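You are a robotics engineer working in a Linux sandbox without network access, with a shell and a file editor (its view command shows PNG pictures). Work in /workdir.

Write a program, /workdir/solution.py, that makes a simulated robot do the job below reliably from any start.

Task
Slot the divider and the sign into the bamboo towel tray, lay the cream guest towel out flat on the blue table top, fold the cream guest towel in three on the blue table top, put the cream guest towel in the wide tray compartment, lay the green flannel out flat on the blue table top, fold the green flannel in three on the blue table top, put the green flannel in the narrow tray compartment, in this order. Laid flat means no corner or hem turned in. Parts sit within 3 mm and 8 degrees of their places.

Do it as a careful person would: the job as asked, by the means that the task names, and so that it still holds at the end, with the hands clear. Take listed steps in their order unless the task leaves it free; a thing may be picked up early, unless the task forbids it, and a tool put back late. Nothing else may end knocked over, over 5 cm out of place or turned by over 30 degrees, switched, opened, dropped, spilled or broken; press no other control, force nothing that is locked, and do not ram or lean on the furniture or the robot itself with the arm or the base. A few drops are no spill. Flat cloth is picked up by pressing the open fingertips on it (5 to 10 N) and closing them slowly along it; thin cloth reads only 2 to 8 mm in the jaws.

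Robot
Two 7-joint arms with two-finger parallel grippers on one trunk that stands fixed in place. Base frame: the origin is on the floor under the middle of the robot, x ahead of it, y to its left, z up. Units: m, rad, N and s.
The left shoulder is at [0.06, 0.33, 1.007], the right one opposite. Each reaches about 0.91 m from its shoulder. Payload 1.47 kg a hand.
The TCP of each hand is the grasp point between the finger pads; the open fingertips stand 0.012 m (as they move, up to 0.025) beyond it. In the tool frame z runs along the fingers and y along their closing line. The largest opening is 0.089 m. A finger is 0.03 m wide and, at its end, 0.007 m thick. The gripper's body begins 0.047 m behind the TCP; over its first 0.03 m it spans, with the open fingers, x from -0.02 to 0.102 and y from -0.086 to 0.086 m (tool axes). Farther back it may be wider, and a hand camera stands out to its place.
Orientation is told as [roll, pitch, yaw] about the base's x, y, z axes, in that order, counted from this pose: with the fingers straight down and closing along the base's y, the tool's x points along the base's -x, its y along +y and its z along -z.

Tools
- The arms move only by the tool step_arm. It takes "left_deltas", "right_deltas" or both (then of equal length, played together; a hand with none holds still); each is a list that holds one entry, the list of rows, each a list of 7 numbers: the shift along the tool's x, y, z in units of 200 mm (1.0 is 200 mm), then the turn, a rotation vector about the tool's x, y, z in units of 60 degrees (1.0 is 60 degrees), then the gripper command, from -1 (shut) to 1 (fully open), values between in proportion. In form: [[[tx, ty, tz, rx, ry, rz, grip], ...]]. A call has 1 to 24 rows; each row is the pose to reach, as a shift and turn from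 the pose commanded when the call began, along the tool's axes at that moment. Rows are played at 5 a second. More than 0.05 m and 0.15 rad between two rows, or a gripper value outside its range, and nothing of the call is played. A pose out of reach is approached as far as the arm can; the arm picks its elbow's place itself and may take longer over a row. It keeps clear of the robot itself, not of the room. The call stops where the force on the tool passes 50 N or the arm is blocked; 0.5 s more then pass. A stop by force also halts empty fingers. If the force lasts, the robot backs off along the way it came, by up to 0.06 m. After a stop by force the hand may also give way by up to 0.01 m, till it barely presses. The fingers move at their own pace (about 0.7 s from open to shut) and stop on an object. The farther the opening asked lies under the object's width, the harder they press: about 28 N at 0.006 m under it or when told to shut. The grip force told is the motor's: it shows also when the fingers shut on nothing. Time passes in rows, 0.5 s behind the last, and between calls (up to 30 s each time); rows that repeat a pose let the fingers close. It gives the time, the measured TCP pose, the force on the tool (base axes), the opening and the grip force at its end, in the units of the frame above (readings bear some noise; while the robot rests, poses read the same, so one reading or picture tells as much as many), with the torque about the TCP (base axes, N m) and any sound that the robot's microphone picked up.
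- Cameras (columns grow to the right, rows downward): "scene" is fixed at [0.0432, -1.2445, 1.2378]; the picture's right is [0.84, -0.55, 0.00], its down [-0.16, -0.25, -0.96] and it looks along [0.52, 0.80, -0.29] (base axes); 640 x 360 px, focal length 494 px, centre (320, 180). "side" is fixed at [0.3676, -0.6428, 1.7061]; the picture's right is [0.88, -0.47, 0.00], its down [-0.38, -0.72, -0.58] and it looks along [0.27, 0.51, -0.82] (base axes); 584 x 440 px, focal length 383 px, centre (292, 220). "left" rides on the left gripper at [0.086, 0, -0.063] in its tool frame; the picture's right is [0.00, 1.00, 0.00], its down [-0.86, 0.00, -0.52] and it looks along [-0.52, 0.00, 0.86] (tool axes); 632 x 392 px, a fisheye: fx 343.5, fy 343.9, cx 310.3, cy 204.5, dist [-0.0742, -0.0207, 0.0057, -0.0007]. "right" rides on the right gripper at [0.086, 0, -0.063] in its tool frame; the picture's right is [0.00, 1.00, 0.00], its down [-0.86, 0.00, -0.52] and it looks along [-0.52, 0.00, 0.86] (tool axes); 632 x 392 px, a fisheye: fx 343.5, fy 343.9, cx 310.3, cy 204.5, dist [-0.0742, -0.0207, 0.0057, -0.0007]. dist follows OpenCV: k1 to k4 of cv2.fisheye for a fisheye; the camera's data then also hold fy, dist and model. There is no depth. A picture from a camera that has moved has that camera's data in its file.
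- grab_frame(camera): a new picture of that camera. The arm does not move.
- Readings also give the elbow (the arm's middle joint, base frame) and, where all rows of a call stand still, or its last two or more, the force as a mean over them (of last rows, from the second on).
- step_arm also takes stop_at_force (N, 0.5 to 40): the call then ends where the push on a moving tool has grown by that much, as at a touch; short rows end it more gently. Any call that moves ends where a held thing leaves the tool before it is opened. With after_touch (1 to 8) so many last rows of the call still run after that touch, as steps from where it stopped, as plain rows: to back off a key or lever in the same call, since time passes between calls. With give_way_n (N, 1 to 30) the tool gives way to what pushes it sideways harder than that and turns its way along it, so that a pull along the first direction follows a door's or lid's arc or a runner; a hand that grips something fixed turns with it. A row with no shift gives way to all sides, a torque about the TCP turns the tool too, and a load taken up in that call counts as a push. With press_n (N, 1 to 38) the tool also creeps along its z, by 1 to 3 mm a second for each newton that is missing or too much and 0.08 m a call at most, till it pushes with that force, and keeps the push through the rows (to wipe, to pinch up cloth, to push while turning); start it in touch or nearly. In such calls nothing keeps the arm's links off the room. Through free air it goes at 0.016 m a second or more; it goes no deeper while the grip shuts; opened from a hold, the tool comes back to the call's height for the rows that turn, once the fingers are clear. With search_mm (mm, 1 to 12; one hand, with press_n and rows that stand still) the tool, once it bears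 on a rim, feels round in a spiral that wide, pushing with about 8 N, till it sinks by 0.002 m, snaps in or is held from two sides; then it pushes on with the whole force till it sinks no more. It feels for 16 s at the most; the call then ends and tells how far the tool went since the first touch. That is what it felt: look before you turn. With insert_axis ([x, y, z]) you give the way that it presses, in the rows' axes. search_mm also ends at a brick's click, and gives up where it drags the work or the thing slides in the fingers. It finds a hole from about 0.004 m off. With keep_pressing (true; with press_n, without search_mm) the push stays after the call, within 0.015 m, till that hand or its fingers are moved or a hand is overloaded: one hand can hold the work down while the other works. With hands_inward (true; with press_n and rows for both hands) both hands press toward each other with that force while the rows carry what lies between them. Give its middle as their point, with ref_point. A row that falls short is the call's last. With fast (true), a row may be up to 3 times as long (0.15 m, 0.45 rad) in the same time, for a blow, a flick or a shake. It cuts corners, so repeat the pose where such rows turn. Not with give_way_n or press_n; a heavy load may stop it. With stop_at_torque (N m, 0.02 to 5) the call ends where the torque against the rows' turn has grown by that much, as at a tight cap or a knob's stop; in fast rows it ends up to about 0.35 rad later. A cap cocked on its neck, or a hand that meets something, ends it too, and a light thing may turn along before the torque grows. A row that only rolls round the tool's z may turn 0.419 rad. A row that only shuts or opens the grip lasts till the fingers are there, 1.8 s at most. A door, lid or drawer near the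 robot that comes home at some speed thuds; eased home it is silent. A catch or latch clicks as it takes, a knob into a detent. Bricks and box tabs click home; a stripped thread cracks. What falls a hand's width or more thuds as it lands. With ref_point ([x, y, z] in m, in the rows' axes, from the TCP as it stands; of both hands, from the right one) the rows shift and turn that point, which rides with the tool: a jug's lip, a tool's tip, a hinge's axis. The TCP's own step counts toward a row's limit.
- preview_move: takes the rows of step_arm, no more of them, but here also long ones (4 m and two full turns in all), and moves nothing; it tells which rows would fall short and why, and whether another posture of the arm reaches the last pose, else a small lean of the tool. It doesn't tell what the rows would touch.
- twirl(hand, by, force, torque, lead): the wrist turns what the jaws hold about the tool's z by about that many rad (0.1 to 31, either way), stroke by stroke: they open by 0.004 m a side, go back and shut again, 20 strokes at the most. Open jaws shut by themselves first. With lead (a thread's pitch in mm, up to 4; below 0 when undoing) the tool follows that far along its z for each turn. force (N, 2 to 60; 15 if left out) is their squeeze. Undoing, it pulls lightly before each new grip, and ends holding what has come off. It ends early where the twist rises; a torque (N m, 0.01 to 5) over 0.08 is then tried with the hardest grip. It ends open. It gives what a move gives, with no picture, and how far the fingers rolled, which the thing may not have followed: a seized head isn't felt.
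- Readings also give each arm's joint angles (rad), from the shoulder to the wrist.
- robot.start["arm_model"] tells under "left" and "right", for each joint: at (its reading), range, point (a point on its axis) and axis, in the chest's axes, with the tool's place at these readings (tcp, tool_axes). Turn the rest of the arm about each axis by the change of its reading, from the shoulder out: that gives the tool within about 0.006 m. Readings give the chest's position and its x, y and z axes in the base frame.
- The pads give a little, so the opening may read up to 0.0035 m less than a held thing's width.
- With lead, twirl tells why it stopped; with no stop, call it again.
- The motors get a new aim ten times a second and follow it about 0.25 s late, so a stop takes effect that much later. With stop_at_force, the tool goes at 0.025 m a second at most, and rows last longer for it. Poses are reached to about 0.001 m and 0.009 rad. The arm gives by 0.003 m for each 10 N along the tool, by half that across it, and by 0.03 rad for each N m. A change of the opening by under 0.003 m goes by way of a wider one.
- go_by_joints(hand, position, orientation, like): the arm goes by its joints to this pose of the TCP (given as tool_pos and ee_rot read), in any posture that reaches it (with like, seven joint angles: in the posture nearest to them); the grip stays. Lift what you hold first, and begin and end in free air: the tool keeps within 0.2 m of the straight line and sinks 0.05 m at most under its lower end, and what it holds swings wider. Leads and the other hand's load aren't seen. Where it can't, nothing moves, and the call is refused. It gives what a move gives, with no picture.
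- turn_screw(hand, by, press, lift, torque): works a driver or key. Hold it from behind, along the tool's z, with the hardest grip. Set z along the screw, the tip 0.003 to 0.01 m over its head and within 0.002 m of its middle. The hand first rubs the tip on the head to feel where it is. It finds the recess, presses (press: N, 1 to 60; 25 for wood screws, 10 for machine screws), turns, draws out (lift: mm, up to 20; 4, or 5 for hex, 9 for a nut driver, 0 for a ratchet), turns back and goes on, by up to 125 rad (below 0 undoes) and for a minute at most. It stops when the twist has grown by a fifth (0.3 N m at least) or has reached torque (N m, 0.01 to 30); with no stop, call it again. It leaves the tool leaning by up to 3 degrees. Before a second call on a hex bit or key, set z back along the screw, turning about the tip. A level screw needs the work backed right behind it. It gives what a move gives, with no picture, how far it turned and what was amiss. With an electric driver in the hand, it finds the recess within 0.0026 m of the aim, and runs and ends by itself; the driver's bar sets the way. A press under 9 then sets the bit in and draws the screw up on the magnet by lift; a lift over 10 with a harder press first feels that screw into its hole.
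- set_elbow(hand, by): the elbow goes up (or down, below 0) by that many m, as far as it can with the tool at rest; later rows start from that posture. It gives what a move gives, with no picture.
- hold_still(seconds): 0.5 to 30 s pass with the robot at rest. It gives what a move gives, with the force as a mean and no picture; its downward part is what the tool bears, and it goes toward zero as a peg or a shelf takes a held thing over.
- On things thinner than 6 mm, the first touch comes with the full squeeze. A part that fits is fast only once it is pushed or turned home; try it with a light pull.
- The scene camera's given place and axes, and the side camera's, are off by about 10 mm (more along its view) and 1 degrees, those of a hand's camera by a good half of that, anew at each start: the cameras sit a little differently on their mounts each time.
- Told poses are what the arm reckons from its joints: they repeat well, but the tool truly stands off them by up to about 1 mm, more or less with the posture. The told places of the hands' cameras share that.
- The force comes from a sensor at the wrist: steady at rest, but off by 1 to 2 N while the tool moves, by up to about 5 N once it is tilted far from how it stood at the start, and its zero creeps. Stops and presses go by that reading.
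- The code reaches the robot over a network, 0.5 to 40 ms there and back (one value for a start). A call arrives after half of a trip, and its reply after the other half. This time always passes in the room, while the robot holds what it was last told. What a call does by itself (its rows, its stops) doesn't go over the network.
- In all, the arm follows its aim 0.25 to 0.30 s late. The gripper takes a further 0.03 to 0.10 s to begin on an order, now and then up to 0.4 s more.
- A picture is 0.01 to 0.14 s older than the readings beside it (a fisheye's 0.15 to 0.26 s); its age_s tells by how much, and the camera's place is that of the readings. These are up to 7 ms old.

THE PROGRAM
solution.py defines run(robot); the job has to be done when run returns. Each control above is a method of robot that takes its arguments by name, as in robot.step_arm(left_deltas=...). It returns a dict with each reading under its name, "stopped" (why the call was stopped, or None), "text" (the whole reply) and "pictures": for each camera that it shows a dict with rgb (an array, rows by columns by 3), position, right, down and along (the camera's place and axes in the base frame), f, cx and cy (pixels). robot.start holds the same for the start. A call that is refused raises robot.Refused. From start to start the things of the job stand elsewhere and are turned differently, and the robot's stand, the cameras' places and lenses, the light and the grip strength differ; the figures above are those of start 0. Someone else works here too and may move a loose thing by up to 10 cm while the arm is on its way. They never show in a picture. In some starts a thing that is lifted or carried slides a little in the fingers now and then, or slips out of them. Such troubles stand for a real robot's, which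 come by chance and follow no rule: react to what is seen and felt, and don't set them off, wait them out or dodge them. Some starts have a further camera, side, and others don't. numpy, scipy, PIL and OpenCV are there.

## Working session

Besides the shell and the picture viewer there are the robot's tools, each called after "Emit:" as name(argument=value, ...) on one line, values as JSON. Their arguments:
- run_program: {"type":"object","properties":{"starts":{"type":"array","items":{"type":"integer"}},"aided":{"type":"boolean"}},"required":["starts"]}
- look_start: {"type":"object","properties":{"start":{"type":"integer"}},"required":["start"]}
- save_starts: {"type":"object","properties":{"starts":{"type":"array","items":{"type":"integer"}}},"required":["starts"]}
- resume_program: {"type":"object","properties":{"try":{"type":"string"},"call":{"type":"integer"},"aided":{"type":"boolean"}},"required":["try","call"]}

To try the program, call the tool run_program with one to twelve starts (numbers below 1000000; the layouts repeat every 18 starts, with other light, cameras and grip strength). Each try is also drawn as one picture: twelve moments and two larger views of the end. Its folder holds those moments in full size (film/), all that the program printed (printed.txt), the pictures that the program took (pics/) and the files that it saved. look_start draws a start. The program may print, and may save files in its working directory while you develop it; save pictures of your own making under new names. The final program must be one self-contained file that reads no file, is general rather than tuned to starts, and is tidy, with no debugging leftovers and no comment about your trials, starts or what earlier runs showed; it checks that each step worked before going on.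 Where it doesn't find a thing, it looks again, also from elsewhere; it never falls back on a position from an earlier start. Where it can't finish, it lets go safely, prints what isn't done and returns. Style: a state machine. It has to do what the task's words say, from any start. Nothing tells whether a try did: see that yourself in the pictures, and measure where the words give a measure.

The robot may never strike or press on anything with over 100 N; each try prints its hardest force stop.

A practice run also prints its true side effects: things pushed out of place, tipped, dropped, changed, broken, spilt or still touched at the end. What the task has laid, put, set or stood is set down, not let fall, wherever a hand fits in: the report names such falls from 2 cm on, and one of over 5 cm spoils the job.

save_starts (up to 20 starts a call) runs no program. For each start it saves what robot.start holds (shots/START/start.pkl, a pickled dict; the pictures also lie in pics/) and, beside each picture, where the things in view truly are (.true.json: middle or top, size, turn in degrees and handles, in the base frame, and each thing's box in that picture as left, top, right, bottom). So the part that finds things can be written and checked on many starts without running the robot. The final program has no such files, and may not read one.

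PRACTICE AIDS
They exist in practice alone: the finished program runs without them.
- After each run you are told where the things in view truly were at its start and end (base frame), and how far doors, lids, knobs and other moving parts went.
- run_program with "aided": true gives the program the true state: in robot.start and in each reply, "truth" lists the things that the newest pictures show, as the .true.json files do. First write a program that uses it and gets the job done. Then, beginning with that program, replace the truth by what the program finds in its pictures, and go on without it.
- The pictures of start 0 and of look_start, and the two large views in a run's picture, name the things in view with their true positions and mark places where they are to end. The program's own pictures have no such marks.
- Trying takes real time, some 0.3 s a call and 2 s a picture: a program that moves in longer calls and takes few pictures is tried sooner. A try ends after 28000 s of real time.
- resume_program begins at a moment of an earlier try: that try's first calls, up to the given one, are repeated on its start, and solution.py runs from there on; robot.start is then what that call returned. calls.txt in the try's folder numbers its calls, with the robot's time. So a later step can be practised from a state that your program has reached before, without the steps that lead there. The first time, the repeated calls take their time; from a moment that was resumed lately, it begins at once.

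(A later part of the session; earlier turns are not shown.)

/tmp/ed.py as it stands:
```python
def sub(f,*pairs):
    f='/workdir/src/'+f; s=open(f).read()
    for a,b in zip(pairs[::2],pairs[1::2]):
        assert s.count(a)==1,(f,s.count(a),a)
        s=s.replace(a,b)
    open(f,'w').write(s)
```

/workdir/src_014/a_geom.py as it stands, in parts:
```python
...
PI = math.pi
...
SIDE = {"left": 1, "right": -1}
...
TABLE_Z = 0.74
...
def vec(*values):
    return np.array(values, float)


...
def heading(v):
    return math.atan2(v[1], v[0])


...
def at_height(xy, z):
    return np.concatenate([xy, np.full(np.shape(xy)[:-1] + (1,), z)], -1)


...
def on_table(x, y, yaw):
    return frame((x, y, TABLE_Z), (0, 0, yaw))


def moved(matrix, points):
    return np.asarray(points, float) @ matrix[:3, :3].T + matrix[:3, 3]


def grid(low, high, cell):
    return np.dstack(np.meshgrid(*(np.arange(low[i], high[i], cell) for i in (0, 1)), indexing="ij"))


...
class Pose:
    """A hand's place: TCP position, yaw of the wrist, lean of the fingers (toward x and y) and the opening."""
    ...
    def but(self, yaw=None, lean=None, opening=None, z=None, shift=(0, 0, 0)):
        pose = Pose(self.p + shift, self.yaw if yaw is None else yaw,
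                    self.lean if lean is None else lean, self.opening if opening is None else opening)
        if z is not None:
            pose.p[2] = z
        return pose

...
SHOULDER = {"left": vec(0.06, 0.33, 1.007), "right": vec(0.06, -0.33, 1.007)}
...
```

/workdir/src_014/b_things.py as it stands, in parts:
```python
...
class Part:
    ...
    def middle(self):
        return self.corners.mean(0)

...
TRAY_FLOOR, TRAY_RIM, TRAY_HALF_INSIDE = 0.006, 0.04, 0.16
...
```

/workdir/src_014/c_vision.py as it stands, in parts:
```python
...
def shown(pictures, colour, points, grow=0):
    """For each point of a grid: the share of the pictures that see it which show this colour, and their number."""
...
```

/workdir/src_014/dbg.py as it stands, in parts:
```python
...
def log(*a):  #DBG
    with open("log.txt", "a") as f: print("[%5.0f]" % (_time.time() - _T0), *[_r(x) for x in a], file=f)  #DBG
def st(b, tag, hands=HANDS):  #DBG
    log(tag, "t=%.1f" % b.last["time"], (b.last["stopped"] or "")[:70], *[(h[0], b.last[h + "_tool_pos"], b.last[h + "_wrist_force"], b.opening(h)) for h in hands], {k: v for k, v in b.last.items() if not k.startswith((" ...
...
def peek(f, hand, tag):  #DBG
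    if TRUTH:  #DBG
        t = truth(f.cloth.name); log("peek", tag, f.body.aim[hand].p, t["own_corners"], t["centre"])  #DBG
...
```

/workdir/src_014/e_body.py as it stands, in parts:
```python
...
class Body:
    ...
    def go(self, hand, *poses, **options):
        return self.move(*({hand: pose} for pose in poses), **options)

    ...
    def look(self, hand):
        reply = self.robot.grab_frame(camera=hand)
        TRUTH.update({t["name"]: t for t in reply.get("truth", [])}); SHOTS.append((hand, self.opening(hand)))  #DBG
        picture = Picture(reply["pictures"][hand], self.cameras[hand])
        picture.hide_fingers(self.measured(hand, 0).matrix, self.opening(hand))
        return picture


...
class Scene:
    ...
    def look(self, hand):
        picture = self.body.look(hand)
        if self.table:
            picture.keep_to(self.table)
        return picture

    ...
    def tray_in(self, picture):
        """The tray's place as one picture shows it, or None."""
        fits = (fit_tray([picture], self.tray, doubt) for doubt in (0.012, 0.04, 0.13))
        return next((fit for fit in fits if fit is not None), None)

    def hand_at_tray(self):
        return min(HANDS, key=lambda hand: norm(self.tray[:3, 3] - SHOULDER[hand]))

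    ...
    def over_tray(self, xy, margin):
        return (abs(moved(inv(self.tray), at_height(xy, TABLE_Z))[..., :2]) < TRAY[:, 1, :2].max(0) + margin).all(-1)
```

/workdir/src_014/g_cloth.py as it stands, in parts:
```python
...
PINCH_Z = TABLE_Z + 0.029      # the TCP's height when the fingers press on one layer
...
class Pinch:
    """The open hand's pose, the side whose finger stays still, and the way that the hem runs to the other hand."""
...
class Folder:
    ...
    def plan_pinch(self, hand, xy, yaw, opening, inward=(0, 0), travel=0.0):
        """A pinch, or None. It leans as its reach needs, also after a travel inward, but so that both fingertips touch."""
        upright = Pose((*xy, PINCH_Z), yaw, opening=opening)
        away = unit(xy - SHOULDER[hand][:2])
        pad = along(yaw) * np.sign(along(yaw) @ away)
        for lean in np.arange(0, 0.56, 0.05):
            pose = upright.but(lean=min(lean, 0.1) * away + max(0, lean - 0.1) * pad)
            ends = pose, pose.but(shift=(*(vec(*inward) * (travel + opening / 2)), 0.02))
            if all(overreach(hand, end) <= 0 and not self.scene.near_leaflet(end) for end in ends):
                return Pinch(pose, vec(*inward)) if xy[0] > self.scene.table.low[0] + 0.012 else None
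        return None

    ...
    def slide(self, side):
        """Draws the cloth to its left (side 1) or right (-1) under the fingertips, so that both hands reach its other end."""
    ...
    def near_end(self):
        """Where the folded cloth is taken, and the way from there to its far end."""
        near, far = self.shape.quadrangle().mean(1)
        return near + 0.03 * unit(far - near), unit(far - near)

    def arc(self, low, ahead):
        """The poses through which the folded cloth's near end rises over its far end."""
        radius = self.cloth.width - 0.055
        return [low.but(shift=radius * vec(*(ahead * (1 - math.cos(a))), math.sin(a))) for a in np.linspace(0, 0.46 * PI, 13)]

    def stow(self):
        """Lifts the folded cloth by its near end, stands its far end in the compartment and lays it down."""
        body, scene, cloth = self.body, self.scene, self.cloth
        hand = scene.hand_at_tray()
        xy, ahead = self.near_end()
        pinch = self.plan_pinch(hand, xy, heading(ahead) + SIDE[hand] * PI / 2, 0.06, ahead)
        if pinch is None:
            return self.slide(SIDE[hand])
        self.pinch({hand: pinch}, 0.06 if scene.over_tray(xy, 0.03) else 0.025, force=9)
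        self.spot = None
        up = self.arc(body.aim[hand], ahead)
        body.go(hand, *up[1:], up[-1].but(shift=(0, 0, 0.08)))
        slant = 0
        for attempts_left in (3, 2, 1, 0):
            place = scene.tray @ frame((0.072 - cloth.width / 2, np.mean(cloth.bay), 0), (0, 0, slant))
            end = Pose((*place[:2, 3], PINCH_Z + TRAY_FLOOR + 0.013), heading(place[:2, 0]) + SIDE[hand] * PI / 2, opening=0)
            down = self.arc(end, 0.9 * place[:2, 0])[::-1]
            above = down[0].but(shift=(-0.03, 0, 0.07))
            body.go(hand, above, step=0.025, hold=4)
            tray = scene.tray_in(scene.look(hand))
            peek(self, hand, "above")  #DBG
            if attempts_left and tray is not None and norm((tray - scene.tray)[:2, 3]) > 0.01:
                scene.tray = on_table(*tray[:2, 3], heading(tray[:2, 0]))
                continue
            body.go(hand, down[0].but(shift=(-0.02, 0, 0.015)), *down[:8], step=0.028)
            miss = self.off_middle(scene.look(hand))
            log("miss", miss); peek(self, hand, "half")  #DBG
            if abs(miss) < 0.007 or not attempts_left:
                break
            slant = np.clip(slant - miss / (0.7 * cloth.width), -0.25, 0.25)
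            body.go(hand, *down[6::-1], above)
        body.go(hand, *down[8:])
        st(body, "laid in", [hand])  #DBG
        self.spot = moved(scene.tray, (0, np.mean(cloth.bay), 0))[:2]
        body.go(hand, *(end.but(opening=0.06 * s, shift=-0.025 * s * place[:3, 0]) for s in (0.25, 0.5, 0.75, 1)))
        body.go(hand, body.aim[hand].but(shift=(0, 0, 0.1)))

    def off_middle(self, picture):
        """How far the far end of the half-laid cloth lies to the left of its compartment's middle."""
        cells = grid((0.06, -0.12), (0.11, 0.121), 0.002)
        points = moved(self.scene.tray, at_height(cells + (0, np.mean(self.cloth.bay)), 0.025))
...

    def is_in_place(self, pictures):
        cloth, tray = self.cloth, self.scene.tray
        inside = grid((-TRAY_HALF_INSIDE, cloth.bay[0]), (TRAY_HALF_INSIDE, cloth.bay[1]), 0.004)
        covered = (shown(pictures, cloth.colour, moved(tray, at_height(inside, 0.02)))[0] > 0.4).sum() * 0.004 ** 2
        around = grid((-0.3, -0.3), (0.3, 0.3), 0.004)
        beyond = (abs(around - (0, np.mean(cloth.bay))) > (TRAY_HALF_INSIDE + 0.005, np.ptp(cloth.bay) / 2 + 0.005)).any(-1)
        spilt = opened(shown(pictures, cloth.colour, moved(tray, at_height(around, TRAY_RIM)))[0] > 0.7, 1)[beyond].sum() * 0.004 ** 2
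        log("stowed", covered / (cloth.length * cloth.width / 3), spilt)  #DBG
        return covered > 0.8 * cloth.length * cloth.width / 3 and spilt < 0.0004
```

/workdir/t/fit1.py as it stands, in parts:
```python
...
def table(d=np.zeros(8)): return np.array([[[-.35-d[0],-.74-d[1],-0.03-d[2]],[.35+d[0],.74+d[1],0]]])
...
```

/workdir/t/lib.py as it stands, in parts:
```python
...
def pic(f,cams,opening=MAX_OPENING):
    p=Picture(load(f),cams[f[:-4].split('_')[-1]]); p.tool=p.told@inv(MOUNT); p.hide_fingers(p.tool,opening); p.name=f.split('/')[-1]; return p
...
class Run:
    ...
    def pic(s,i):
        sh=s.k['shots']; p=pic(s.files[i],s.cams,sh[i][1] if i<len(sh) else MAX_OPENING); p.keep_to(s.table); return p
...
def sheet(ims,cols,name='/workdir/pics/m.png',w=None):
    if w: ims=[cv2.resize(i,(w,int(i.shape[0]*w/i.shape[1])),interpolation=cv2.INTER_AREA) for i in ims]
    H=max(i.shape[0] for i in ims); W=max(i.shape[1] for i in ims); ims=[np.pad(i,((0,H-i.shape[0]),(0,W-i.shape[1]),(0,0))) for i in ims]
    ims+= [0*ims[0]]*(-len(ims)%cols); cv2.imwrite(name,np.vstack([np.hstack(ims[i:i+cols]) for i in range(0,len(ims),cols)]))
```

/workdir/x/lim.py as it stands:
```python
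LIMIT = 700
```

View /workdir/pics/m.png

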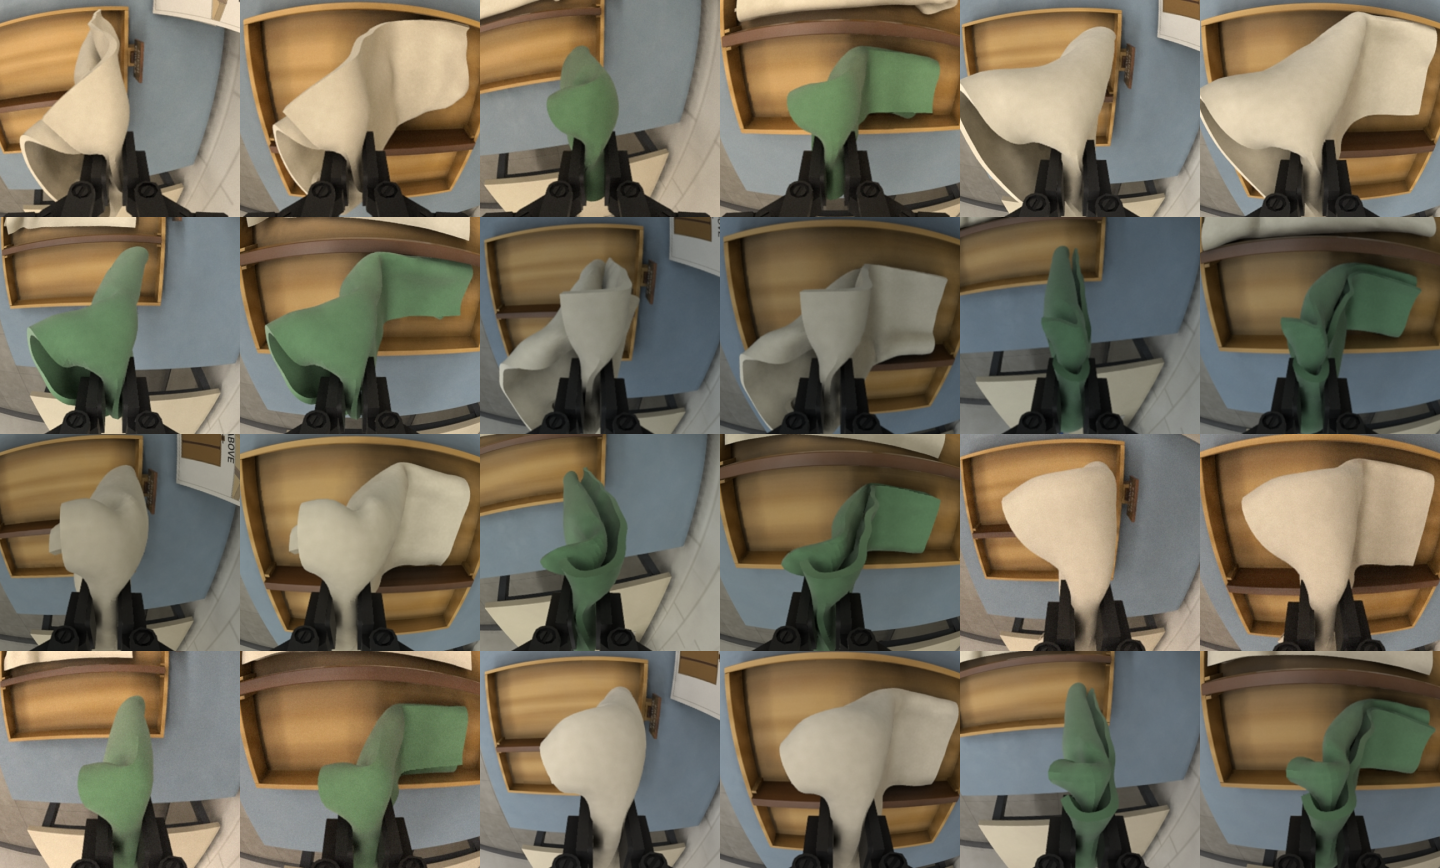

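```bash
cd /workdir && python3 - <<'E'
import sys; sys.path.insert(0,'t')
from ed import sub
s=open('src/g_cloth.py').read()
a=s.index('    def arc(self, low, ahead):'); b=s.index('    def is_in_place(self, pictures):')
new='''    def stow(self):
        """Lifts the folded cloth by its near end, stands its far end in the compartment and lays it down."""
        body, scene = self.body, self.scene
        hand = scene.hand_at_tray()
        xy, ahead = self.near_end()
        pinch = self.plan_pinch(hand, xy, heading(ahead) + SIDE[hand] * PI / 2, 0.06, ahead)
        if pinch is None:
            return self.slide(SIDE[hand])
        self.pinch({hand: pinch}, 0.06 if scene.over_tray(xy, 0.03) else 0.025, force=9)
        self.spot = None
        up = [body.aim[hand].but(shift=(self.cloth.width - 0.055) * vec(*(ahead * (1 - math.cos(a))), math.sin(a)))
              for a in np.linspace(0, 0.46 * PI, 13)[1:]]
        body.go(hand, *up, up[-1].but(shift=(0, 0, 0.08)))
        offset, play = 0, np.ptp(self.cloth.bay) / 2 - self.cloth.length / 6
        for attempts_left in (3, 2, 1, 0):
            above, *down, end = self.way_in(hand, offset)
            body.go(hand, above, step=0.025, hold=4)
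            tray = scene.tray_in(scene.look(hand))
            peek(self, hand, "above")  #DBG
            if attempts_left and tray is not None and norm((tray - scene.tray)[:2, 3]) > 0.01:
                scene.tray = on_table(*tray[:2, 3], heading(tray[:2, 0]))
                continue
            body.go(hand, *down, step=0.022)
            miss = self.off_middle(scene.look(hand))
            log("miss", miss); peek(self, hand, "half")  #DBG
            if abs(miss) < 0.7 * play or not attempts_left:
                break
            offset = np.clip(offset - miss, -0.04, 0.04)
            body.go(hand, *down[-2::-1], above)
        body.go(hand, end, step=0.03)
        st(body, "laid in", [hand])  #DBG
        self.spot = moved(scene.tray, (0, np.mean(self.cloth.bay), 0))[:2]
        body.go(hand, *(end.but(opening=0.05 * s, shift=-0.015 * s * scene.tray[:3, 0]) for s in (0.25, 0.5, 0.75, 1)))
        body.go(hand, body.aim[hand].but(shift=(0, 0, 0.1)))

    def way_in(self, hand, offset):
        """The hand's poses: over the compartment, on the way down till the cloth is half laid, and at the end."""
        far, hang = self.cloth.width / 2, self.cloth.width - 0.05
        way = ((far - 0.05, offset, hang + 0.065), (far - 0.04, offset, hang + 0.015), (far - 0.02, offset, hang - 0.01),
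               (far - 0.55 * hang, 0.6 * offset, 0.52 * hang), (far - hang + 0.007, 0.3 * offset, 0))
        points = moved(self.scene.tray, np.add(way, (0, np.mean(self.cloth.bay), PINCH_Z - TABLE_Z + TRAY_FLOOR + 0.014)))
        return [Pose(point, heading(self.scene.tray[:2, 0]) + SIDE[hand] * PI / 2, opening=0) for point in points]

    def off_middle(self, picture):
        """How far the far end of the half-laid cloth lies to the left of its compartment's middle."""
        cells = grid((0.085, -0.12), (0.14, 0.121), 0.002)
        points = moved(self.scene.tray, at_height(cells + (0, np.mean(self.cloth.bay)), 0.025))
        share = shown([picture], self.cloth.colour, points)[0]
        return (share * cells[..., 1]).sum() / (share.sum() + 1)

'''
open('src/g_cloth.py','w').write(s[:a]+new+s[b:])
sub('g_cloth.py','''        upright = Pose((*xy, PINCH_Z), yaw, opening=opening)
''','''        if xy[0] < self.scene.table.low[0] + 0.012 or norm(xy - SHOULDER[hand][:2]) < 0.24:
            return None
        upright = Pose((*xy, PINCH_Z), yaw, opening=opening)
''','''                return Pinch(pose, vec(*inward)) if xy[0] > self.scene.table.low[0] + 0.012 else None
''','''                return Pinch(pose, vec(*inward))
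''')
E
echo "LIMIT = 900" > x/lim.py; ./mk.sh x/lim.py; python3 t/mock.py | grep -v '^--' | tr '\n' ' '; W=260 ./sh_log.sh 014 'STATE|^.{8}!|SETB' 0 | head -24; cat src/f_parts.py
```

```text
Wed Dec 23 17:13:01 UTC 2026
===== 0.72 -0.2 [0.557 0.   ] 0 1 2 [0.557 0.   ] 0 1 2 ===== 0.77 -0.05 [0.607 0.   ] 0 1 2 [0.607 0.   ] 0 1 2 ===== 0.67 0.15 [0.507 0.191] 0 1 2 [0.507  0.1155] 0 1 2 ===== 0.57 -0.35 [0.407 0.   ] None None 2 [0.407 0.   ] 0 1 2 ===== 0.62 0 [0.457 0.041] 0 1 2 [0.457 0.   ] 0 1 2 == 0
STATE SURVEY divider t=0.0
STATE INSPECT_PART divider t=24.0
STATE SLOT_IN divider t=30.4
STATE INSPECT_PART divider t=61.4
STATE INSPECT_PART sign t=72.8
STATE SLOT_IN sign t=81.6
! t=95.1 stopped in row 14 (right hand): the held thing left the tool; the comm ['r', [0.7905, -0.2576, 0.8756], [1.0, -2.4, -1.0], 0.0] 
SETBACK stopped in row 14 (right hand): the held thing left the tool; the commanded pose is now the measured one
STATE RECOVER sign t=95.1
STATE INSPECT_PART sign t=96.8
STATE SLOT_IN sign t=104.2
SETBACK the sign and its seat are not both in sight
STATE RECOVER sign t=115.6
STATE INSPECT_PART sign t=127.7
STATE SLOT_IN sign t=131.2
STATE INSPECT_PART sign t=153.5
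STATE MAKE_ROOM cream guest towel t=162.4
STATE MAKE_ROOM cream guest towel t=184.6
STATE INSPECT_CLOTH cream guest towel t=194.0
STATE DRAG_OUT cream guest towel t=199.4
STATE INSPECT_CLOTH cream guest towel t=220.2
STATE SPREAD cream guest towel t=224.8
STATE INSPECT_CLOTH cream guest towel t=248.8
# ---------------------------------------------------------------- the divider and the sign

class Fitter:
    """Finds a part, stands it up if it has fallen, and slots it into the tray."""

    def __init__(self, scene, part, pictures):
        self.scene, self.body, self.part = scene, scene.body, part
        self.spot = scene.table.spot_part(part, pictures, {})
        self.place = None       # where it rests, or where it is to go back to
        self.hold = {}          # by hand: the hand's pose in the part's frame

    def locate(self):
        """Finds the part. Tells whether it sits in its seat."""
        scene, part = self.scene, self.part
        for variant in (0, 1, 0, 1):
            if self.spot is None:
                self.spot = scene.table.spot_part(part, scene.look_all_over(variant), scene.others(part))
            if self.spot is None:
                self.spot = moved(scene.tray, part.seat)[:2]
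            pictures = scene.look_around(self.spot, height=0.36 + 0.06 * variant)
            log("truth", truth(self.part.name))  #DBG
            if scene.over_tray(self.spot, 0.03):
                scene.find_tray(pictures)
                if self.is_in_place(pictures):
                    return True
            self.spot = scene.table.spot_part(part, pictures, scene.others(part))
            self.place = None if self.spot is None else fit_part(part, pictures, self.spot, scene.others(part))
            if self.place is not None:
                return False
        raise Setback(f"the {part.name} is not in sight")

    def is_in_place(self, pictures):
        seat = self.scene.tray @ frame(self.part.seat)
        rays = part_rays(self.part, pictures, seat, 0.03, self.scene.others(self.part))
        _, agreement = fit_outline(self.part.boxes, seat, rays, vec(0.001, 0.001, 0.001, 0.005, 0.005, 0.005), (0.003, 0.001))
        log("seat", len(rays), agreement)  #DBG
        return agreement > 0.5

    def is_upright(self):
        return self.place[2, 2] > 0.95

    def grasp(self, hand, grip):
        """The hand's pose for a grip of the part as it rests: from above, with the wrist in the middle of its range."""
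        poses = [hand_pose(hand, self.place @ turn @ grip.matrix, grip.opening) for turn in self.part.turns]
        return wrist_free(hand, min(poses, key=lambda pose: 5 * pose.pointing[2] + abs(pose.yaw - mid_yaw(hand, pose.p))))

    def picking_hand(self):
        seating = self.scene.hand_at_tray()
        strain = {hand: extra_lean(hand, self.grasp(hand, self.part.grips[0])) for hand in HANDS}
        return seating if strain[seating] < self.part.length - 0.04 else min(HANDS, key=strain.get)

    def pick(self, hand, grip):
        """Takes the part after a last look from close by, since it may have been moved."""
        body, part = self.body, self.part
        grasp = self.grasp(hand, grip)
        hover = leaning(hand, grasp).back(0.07 + 0.4 * (part.length - 0.08))
        body.hurry({hand: hover, OTHER[hand]: aside(OTHER[hand], grasp.p[1])}, hold=1)
        rays = part_rays(part, [self.scene.look(hand)], self.place, 0.03, self.scene.others(part))
        seen, agreement = fit_outline(part.boxes, self.place, rays, vec(0.003, 0.003, 0.001, 0, 0, 0.03), (0.003, 0.001))
        log("hover", hand, len(rays), agreement, (seen - self.place)[:3, 3], heading((inv(self.place) @ seen)[:2, 0]), grasp.yaw, leaning(hand, grasp).lean)  #DBG
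        shift = norm((seen - self.place)[:3, 3])
        if agreement < 0.55 or shift > 0.012:
            raise Setback(f"the {part.name} is no longer where it was")
        if shift > 0.005:
            self.place = seen
        square = self.grasp(hand, grip)
        square = square.but(z=max(square.p[2], TABLE_Z + 0.027), yaw=nearest(square.yaw, grasp.yaw))
        grasp = leaning(hand, square)
        if body.go(hand, grasp.back(0.03)) or body.go(hand, grasp, step=0.005, stop_at_force=6):
            raise Setback(f"the fingers met something on their way to the {part.name}")
        pointing = grasp.pointing @ square.matrix[:3, :3]
        jaws = square.matrix @ frame(spin=(0, math.atan2(pointing[0], pointing[2]), 0))
        self.place = min((self.place @ turn for turn in part.turns), key=lambda place: norm(place @ grip.matrix - jaws))
        self.close(hand, inv(self.place) @ jaws)

    def close(self, hand, hold):
        self.body.grip([hand], 0)
        st(self.body, "closed", [hand])  #DBG
        widths = np.ptp(self.part.boxes[..., abs(hold[:3, 1]).argmax()], axis=1)
        if abs(widths - self.body.opening(hand)).min() > 0.005:
            self.release(hand)
            raise Setback(f"the {self.part.name} is not properly in the jaws")
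        self.hold[hand] = hold

    def release(self, hand):
        self.hold.pop(hand, None)
        self.body.grip([hand], min(MAX_OPENING, self.body.opening(hand) + 0.022))
        self.body.go(hand, self.body.aim[hand].back(0.08))

    def holding_at(self, hand, place):
        return hand_pose(hand, place @ self.hold[hand], 0)

    def carry(self, hand, place):
        """Lifts the part, turns it where it is clear of the leaflet, and brings it over the place."""
        start, end = self.body.aim[hand], self.holding_at(hand, place)
        z = max(start.p[2], TABLE_Z + 0.135)
        x = min(start.p[0], self.scene.leaflet_front(start.p[1]) - self.part.length / 2 - 0.03)
        turning = start.but(z=z, shift=(x - start.p[0], 0, 0))
        self.spot = None
        self.body.go(hand, start.but(z=z), turning, turning.but(yaw=end.yaw, lean=end.lean), end.but(z=z), end, hold=1)
        self.spot = place[:2, 3]

    def set_down(self, hand):
        self.carry(hand, frame((0, 0, 0.02)) @ self.place)
        self.body.go(hand, *(self.holding_at(hand, frame((0, 0, z)) @ self.place) for z in (0.018, -0.008)), step=0.002, stop_at_force=4)
        self.release(hand)

    def put_back(self):
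        for hand in list(self.hold):
            try:
                if self.body.holds(hand):
                    self.set_down(hand)
            finally:
                self.hold.pop(hand, None)

    def free_place(self, hand):
        """A bare place where this hand can stand the part for the hand that seats it."""
        scene, cells = self.scene, self.scene.table.cells
        bare = shown(scene.look_all_over(), "table", at_height(cells, TABLE_Z))[0] > 0.2
        own = moved(inv(self.place), at_height(cells, moved(self.place, self.part.middle)[2])) - self.part.middle
        bare |= (abs(own) < np.ptp(self.part.corners, axis=0) / 2 + 0.025).all(-1) & ~scene.over_tray(cells, 0)
        room = ndimage.minimum_filter1d(ndimage.distance_transform_edt(np.pad(bare, 1))[1:-1, 1:-1] * Table.CELL,
                                        int(np.ptp(self.part.corners[:, 0]) / Table.CELL), axis=0)
        reach = np.maximum(*(norm(cells - SHOULDER[h][:2], axis=-1) for h in (hand, scene.hand_at_tray())))
        score = 8 * np.minimum(room, 0.07 + self.part.corners[:, 1].max()) - np.maximum(reach, 0.64) - 0.1 * norm(cells - (0.55, 0), axis=-1)
        return on_table(*cells.reshape(-1, 2)[score.argmax()], 0)

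    def bring(self):
        """Stands the part where the hand that seats it can take it well."""
        hand = self.picking_hand()
        place = self.free_place(hand)
        self.pick(hand, self.part.grips[0])
        self.place = place
        self.set_down(hand)

    def stand_up(self):
        """Takes the fallen part by the grip that comes most nearly from above, and stands it on the table."""
        def strain(choice):
            pose = self.grasp(*choice)
            return norm(pose.lean) + 2 * extra_lean(choice[0], pose) + 0.1 * norm(pose.p - SHOULDER[choice[0]])

        hand, grip = min(((hand, Pose(grip.p * (1, side, 1), side * grip.yaw, grip.lean * (1, side), grip.opening))
                          for hand, side in SIDE.items() for grip in self.part.grips), key=strain)
        lies_flat = norm(grip.lean) > 1
        place = self.free_place(OTHER[hand] if lies_flat else hand)
        self.pick(hand, grip)
        if lies_flat:
            hand = self.hand_over(hand, place)
        self.place = place
        self.set_down(hand)

    def hand_over(self, giver, place):
        """Offers the part to the other hand, which can stand it at the place. Gives that hand."""
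        body, grip, taker, side = self.body, self.part.offer, OTHER[giver], SIDE[giver]
        pointing = self.hold[giver][:3, 2]
        y, z = side * unit(grip.pointing - pointing), -unit(grip.pointing + pointing)
        offered = frame((self.scene.table.low[0] / 2 + 0.38, 0, TABLE_Z + 0.14))
        offered[:3, :3] = np.cross(y, z), y, z
        self.spot = None
        lifted = body.aim[giver].but(z=TABLE_Z + 0.2)
        body.go(giver, lifted)
        drawn_in = wrist_free(giver, Pose((offered[0, 3], side * 0.1, lifted.p[2]), lifted.yaw, opening=0))
        offer, take = self.holding_at(giver, offered), hand_pose(taker, offered @ grip.matrix, grip.opening)
        body.move({giver: drawn_in, taker: aside(taker, 0)}, {giver: offer, taker: aside(taker, 0)},
                  {giver: offer, taker: take.back(0.16)}, {giver: offer, taker: take.back(0.05)}, hold=1)
        st(body, "offered"); log(body.last["left_joint angles"], body.last["right_joint angles"]); snap(body)  #DBG
        if body.go(taker, take, step=0.005, stop_at_force=6):
            raise Setback(f"the fingers met the {self.part.name} too early")
        self.close(taker, grip.matrix)
        snap(body)  #DBG
        self.place = place
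        self.release(giver)
        body.go(giver, body.aim[giver].back(0.06), aside(giver, place[1, 3]))
        return taker

    def slot_in(self):
        hand = self.scene.hand_at_tray()
        self.pick(hand, self.part.grips[0])
        for _ in range(2):
            self.carry(hand, self.scene.tray @ self.over_seat(*self.part.hover))
            tray = self.line_up(hand)
            if (self.enter_slots if self.part is DIVIDER else self.enter_socket)(hand, tray):
                return self.release(hand)
        raise Setback(f"the {self.part.name} did not go into its seat")

    def over_seat(self, x, y, z):
        return frame(vec(*self.part.seat[:2], TRAY_RIM) + (x, y, z))

    def line_up(self, hand):
        """Looks at the held part and its seat together. Gives the tray's place as that picture shows it."""
        body, part, tray = self.body, self.part, self.scene.tray
        for _ in range(3):
            picture, tool = self.scene.look(hand), body.measured(hand, 0).matrix
            before, tray = tray, self.scene.tray_in(picture)
            guess = tool @ inv(self.hold[hand])
            rays = part_rays(part, [picture], guess, 0.015, self.scene.others(part))
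            held, agreement = fit_outline(part.boxes, guess, rays, vec(0.004, 0.003, 0.005, 0.003, 0.03, 0.003), (0.004, 0.001, 0.0002))
            if tray is None or agreement < 0.5 or not body.holds(hand):
                raise Setback(f"the {part.name} and its seat are not both in sight")
            self.hold[hand] = inv(held) @ tool
            self.scene.tray = on_table(*tray[:2, 3], heading(tray[:2, 0]))
            log("line", (inv(guess) @ held)[:3, 3], cv2.Rodrigues((inv(guess) @ held)[:3, :3])[0].ravel(), agreement, "seen", moved(held, part.middle), "tray z", tray[2, 3], truth(part.name))  #DBG
            if norm((tray - before)[:2, 3]) < 0.015:
                break
            body.go(hand, self.holding_at(hand, tray @ self.over_seat(*part.hover)), step=0.02, hold=1)
        return tray

    def push_home(self, hand, at_mouth):
        """Pushes the part straight down from the mouth of its seat. Tells whether it went in."""
        depth = TRAY_RIM - TRAY_FLOOR
        self.body.go(hand, at_mouth.but(shift=(0, 0, -depth - 0.012)), step=0.003, stop_at_force=7)
        st(self.body, "home %.4f" % (self.body.aim[hand].p[2] - at_mouth.p[2] + depth), [hand])  #DBG
        return at_mouth.p[2] - self.body.aim[hand].p[2] > 0.6 * depth

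    def enter_slots(self, hand, tray):
        """Weaves the divider's near end into its slot, draws it against the wall and weaves the far end in after it."""
        body, part = self.body, self.part
        share = np.linspace(0, 1, 25)[1:]
        weaving = list(zip(share, 0.004 * np.sin(10 * PI * share)))

        def pose(x, y, z, pitch=-0.08, yaw=0.0):
            return self.holding_at(hand, tray @ self.over_seat(x, y, z) @ frame(spin=(0, pitch, yaw), about=(-part.length / 2, 0, 0)))

        body.go(hand, pose(0.004, 0, 0.008), step=0.02, spin=0.1)
        if body.play({hand: [pose(0.004, w, 0.006 - 0.018 * s) for s, w in weaving]}, stop_at_force=5):
            return False
        body.go(hand, pose(-0.003, 0, -0.012), step=0.002)
        body.play({hand: [pose(-0.003 - 0.002 * s, 0, -0.012, 0.08 * (s - 1), 1.2 * w / part.length) for s, w in weaving]})
        return self.push_home(hand, pose(-0.005, 0, 0, 0))

    def enter_socket(self, hand, tray):
        """Tries the sign's foot lightly at points round the socket's middle, until it sinks in."""
        body = self.body

        def pose(xy, z):
            return self.holding_at(hand, tray @ self.over_seat(*xy, z))

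        clear = 0.008
        for k in range(24):
            xy = 0.0006 * math.sqrt(k) * along(2.4 * k)
            body.go(hand, body.aim[hand].but(z=pose(xy, clear).p[2]), pose(xy, clear), step=0.01)
            body.go(hand, pose(xy, clear - 0.02), step=0.0012, stop_at_force=3.5)
            reached = body.aim[hand].p[2] - pose(xy, 0).p[2]
            st(body, "peck %d %.4f %s" % (k, reached, _r((body.measured(hand, 0).matrix @ inv(self.hold[hand]) - tray @ self.over_seat(0, 0, 0))[:2, 3])), [hand])  #DBG
            if reached < clear - 0.017:
                return self.push_home(hand, pose(xy, 0))
            clear = reached + 0.004
        return False
```

```bash
cd /workdir && sed -n '/t=96.8/,/t=131.2/p' runs/014_start0/log.txt | cut -c1-260; cat > /tmp/a.py <<'E'
import sys; sys.path.insert(0,'/workdir/t')
from lib import *
r=Run('014_start0'); sh=r.k['shots']; first=r.k['obs'][0]['shot']
idx=[i for i in range(first) if sh[i][1]<0.008]
print(idx)
sheet([r.pic(j).rgb[...,::-1].copy() for j in idx],2)
E
python3 /tmp/a.py; sed -n '140,300p' src/c_vision.py
```

```text
[  156] STATE INSPECT_PART sign t=96.8
[  164] posture [-0.637, 0.763, 1.403, 1.002, -0.656, 1.433, 0.426] [-0.75, 0.771, 1.393, 0.965, -0.627, 1.484, 0.279]
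[  171] posture [-0.328, 0.93, 1.155, 1.107, -0.768, 1.124, 0.614] [-0.508, 0.937, 1.162, 1.045, -0.695, 1.253, 0.382]
[  171] truth {'name': 'towel sign', 'centre': [0.742, -0.079, 0.78], 'size': [0.08, 0.016, 0.08], 'yaw': -89.0, 'tilt': 0, 'foot_top_z': [0.74, 0.82]}
[  173] part sign [0.7425, -0.0775] 776 0.7966 0.8056 [0.7411, -0.0798, 0.78] [0.0, 0.0, 1.0] 0.0184
[  173] STATE SLOT_IN sign t=104.2
[  179] hover right 386 0.8831 [-0.0026, 0.0044, -0.0002] 0.0145 -3.1232 [0.4499, 0.0083]
[  185] closed t=112.4  ['r', [0.7363, -0.0696, 0.8053], [0.9, 1.8, 0.6], 0.0772] 
[  190] tray [0.6638, -0.4229] 0.0072 278 0.9927
[  190] SETBACK the sign and its seat are not both in sight
[  190] STATE RECOVER sign t=115.6
[  208] STATE INSPECT_PART sign t=127.7
[  216] posture [-0.311, 0.86, 1.049, 1.141, -0.651, 1.08, 0.581] [-0.52, 0.895, 1.126, 1.084, -0.651, 1.225, 0.38]
[  216] truth {'name': 'towel sign', 'centre': [0.741, -0.069, 0.78], 'size': [0.08, 0.016, 0.08], 'yaw': -68.0, 'tilt': 0, 'foot_top_z': [0.74, 0.82]}
[  217] part sign [0.742, -0.0665] 731 0.822 0.8965 [0.7408, -0.0689, 0.78] [0.0, 0.0, 1.0] 0.3837
[  217] STATE SLOT_IN sign t=131.2
[]
        sure = (unlike[rows, best] < 0.56 * unlike[rows, second]) & (unlike.argmin(0)[best] == rows)
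        pairs += [(i, j)] * sure.sum()
        sights += list(zip(features[i][0][sure], features[j][0][best[sure]]))
    pairs, sights = np.array(pairs), np.array(sights)
    cameras = list(dict.fromkeys(picture.camera for picture in pictures))

    def misses(x):
        for camera, (shift, spin) in zip(cameras, x.reshape(-1, 2, 3)):
            camera.mount = frame(0.012 * shift, 0.02 * spin)
        places = np.array([picture.place for picture in pictures])[pairs]
        rays = np.einsum("nkij,nkj->nki", places[..., :3, :3], sights)
        normals = np.cross(places[:, 1:, :3, 3] - places[:, :1, :3, 3], rays)
        return pictures[0].focal[0] * (normals[:, 0] * rays[:, 1]).sum(1) / (norm(normals, axis=(1, 2)) + 1e-9)

    x = np.zeros(6 * len(cameras))
    for gate, spread in ((15, 3), (4, 1), (1.5, 0.3)):
        near = abs(misses(x)) < gate
        x = optimize.least_squares(lambda x: np.r_[misses(x)[near] / spread, x], x, loss="cauchy").x
    misses(x)
    log("mounts", near.sum(), x.reshape(-1, 2, 3) * vec(12, 20)[:, None])  #DBG


def shown(pictures, colour, points, grow=0):
    """For each point of a grid: the share of the pictures that see it which show this colour, and their number."""
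    hits = seen = 0
    for picture in pictures:
        pixels = picture.project(points)
        clear = sample(picture.clear, pixels) > 0.99
        hits = hits + clear * sample(cv2.dilate(picture.mask(colour).astype(np.uint8), disc(grow)), pixels)
        seen = seen + clear
    return hits / np.maximum(seen, 1), seen


def gaps(boxes, place, rays):
    """How far each ray passes outside a body made of boxes; below 0 it goes through."""
    directions = rays[:, 1] @ place[:3, :3]
    normals = unit(np.cross(directions[:, None], np.eye(3)))
    offsets = np.einsum("nij,nj->ni", normals, moved(inv(place), rays[:, 0]))
    centres, halves = boxes.mean(1).T, (boxes[:, 1] - boxes[:, 0]).T / 2
    return (abs(offsets[..., None] - normals @ centres) - abs(normals) @ halves).max(1).min(1)


def fit_outline(boxes, guess, rays, leeway, spreads=(0.01, 0.003, 0.001)):
    """Moves a body until the rays graze it. leeway: how far it may be off, along and about x, y and z.

    Gives its place and the share of the rays that agree with it; those through it count less, as print has edges too."""
    if len(rays) < 80:
        return guess, 0.0
    rays = rays[::1 + len(rays) // 300]
    axes, middle = np.diag(leeway)[:, np.flatnonzero(leeway)], moved(guess, boxes.mean((0, 1)))

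    def place(x):
        return frame(*np.split(axes @ x, 2), about=middle) @ guess

    def misses(x, spread):
        gap = gaps(boxes, place(x), rays) / spread
        return np.r_[np.sign(gap) * np.sqrt(np.log1p(gap ** 2) * 60 / len(rays)), x]

    x = np.zeros(axes.shape[1])
    for spread in spreads:
        x = optimize.least_squares(misses, x, args=(spread,), ftol=1e-4, max_nfev=25).x
    gap = gaps(boxes, place(x), rays)
    return place(x), np.sum(abs(gap) < 0.002) / np.where(gap < -0.002, 0.4, 1).sum()


class Table:
    """The table top as a set of pictures shows it: its bounds, and where the leaflet's front stands."""
    CELL = 0.005

    def __init__(self, pictures):
        cells = grid((0.1, -1.4), (1.4, 1.4), self.CELL)
        patches = contours(opened(shown(pictures, "table", at_height(cells, TABLE_Z))[0] >= 0.5, 3))
        edge = [cells[c[:, 1], c[:, 0]] for c in patches if cv2.contourArea(c) * self.CELL ** 2 > 0.08]
        if not edge:
            raise Setback("the blue table top is not in sight")
        self.low, self.high = np.percentile(np.concatenate(edge), (4, 96), axis=0)
        self.middle = (self.low + self.high) / 2
        self.cells = grid(self.low, self.high, self.CELL)
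        self.leaflet = None

    def find_leaflet(self, pictures):
        bare = shown(pictures, "table", at_height(self.cells, TABLE_Z))[0]
        paper = shown(pictures, "cream", at_height(self.cells, TABLE_Z))[0]
        around = grid((-0.25, -0.25), (0.251, 0.251), self.CELL)
        best = 0
        for yaw in np.arange(-0.3, 0.301, 0.02):
            deep, wide = around @ along(yaw), abs(around @ left_of(along(yaw)))
            sheet = (abs(deep - 0.015) < 0.015) & (wide < 0.21)
            before = (abs(deep) < 0.03) & (wide < 0.25) & ~sheet
            score = cv2.filter2D(paper - bare, -1, sheet / sheet.sum()) + cv2.filter2D(bare, -1, before / before.sum())
            if score.max() > best:
                best = score.max()
                self.leaflet = on_table(*self.cells.reshape(-1, 2)[score.argmax()], yaw)
        log("table", self.low, self.high, "leaflet", self.leaflet[:2, 3] - self.middle, heading(self.leaflet[:2, 0]), best)  #DBG

    def patches(self, mask):
        return [self.cells[c[:, 1], c[:, 0]].astype(np.float32) for c in contours(mask)]

    def find_tray(self, pictures):
        share, _ = shown(pictures, "bamboo", at_height(self.cells, TABLE_Z + TRAY_RIM), grow=2)
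        patches = self.patches(closed(share > 0.6, 4))
        if not patches:
            return None
        centre, _, angle = cv2.minAreaRect(patches[0])
        return fit_tray(pictures, on_table(*centre, wrap(math.radians(angle), PI / 2)), 0.04)

    def spot_part(self, part, pictures, fitted):
        """Roughly where a part is. fitted: the places of the parts that are not looked for."""
        dark = False
        for height in (0.008, 0.025, 0.042, 0.062):
            share, seen = shown(pictures, "dark", at_height(self.cells, TABLE_Z + height), grow=2)
            dark = dark | ((share > 0.7) & (share * seen > 1.5))
        for other, place in fitted.items():
            local = moved(inv(place), at_height(self.cells, TABLE_Z))[..., :2]
            dark &= (abs(local) > other.corners.max(0)[:2] + 0.015).any(-1)
        for patch in self.patches(closed(dark, 1)):
            centre, size, _ = cv2.minAreaRect(patch)
            if 0.5 < max(size) / part.length < 1.7:
                return vec(*centre)
        return None


def fit_tray(pictures, guess, doubt):
    rays = np.concatenate([picture.edge_rays("bamboo", ["table"]) for picture in pictures])
    rays = rays[abs(gaps(TRAY, guess, rays)) < doubt]
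    place, agreement = fit_outline(TRAY, guess, rays, vec(doubt, doubt, 0.003, 0, 0, 3 * doubt), (doubt / 2, 0.002, 0.0007))
    log("tray", place[:2, 3], heading(place[:2, 0]), len(rays), agreement)  #DBG
    return place if agreement > 0.5 else None


def part_rays(part, pictures, guess, doubt, fitted):
    rays = np.concatenate([picture.edge_rays("dark", ["table", "bamboo", "green"]) for picture in pictures])
    rays = rays[gaps(part.boxes, guess, rays) < doubt]
    for other, place in fitted.items():
        rays = rays[gaps(other.boxes, place, rays) > 0.004]
    return rays


def fit_part(part, pictures, spot, fitted):
    """The place of a part near a spot, or None. Its ways of resting on the table are likelier than any other."""
    rays = part_rays(part, pictures, frame(vec(*spot, TABLE_Z + 0.03) - part.middle), 0.55 * part.length, fitted)
    guesses = []
    for spin, yaw in itertools.product(part.rests, np.arange(8) * PI / 4):
        turned = frame(spin=(0, 0, yaw)) @ frame(spin=spin) @ frame(-part.middle)
        guesses.append(frame((*spot, TABLE_Z - moved(turned, part.corners)[:, 2].min())) @ turned)
    level, free = vec(0.1, 0.1, 0, 0, 0, 1), vec(0.1, 0.1, 0.1, 1, 1, 1)
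    few = rays[::1 + len(rays) // 200]
    rough = sorted((fit_outline(part.boxes, guess, few, level, (0.02, 0.003)) for guess in guesses), key=lambda fit: -fit[1])
    resting = fit_outline(part.boxes, rough[0][0], rays, level, (0.002, 0.001))
    propped = max((fit_outline(part.boxes, place, few, free) for place, _ in rough[:18:2]), key=lambda fit: fit[1])
    place, agreement = resting if resting[1] > propped[1] - 0.12 else propped
    log("part", part.name, spot, len(rays), resting[1], propped[1], moved(place, part.middle), place[:3, 2], heading(place[:2, 0]))  #DBG
    return max((place @ turn for turn in part.turns), key=lambda p: p[2, 2]) if agreement > 0.5 and len(rays) > 200 else None

Traceback (most recent call last):
  File "/tmp/a.py", line 6, in <module>
    sheet([r.pic(j).rgb[...,::-1].copy() for j in idx],2)
    ~~~~~^^^^^^^^^^^^^^^^^^^^^^^^^^^^^^^^^^^^^^^^^^^^^^^^
  File "/workdir/t/lib.py", line 46, in sheet
    H=max(i.shape[0] for i in ims); W=max(i.shape[1] for i in ims); ims=[np.pad(i,((0,H-i.shape[0]),(0,W-i.shape[1]),(0,0))) for i in ims]
ValueError: max() iterable argument is empty
```

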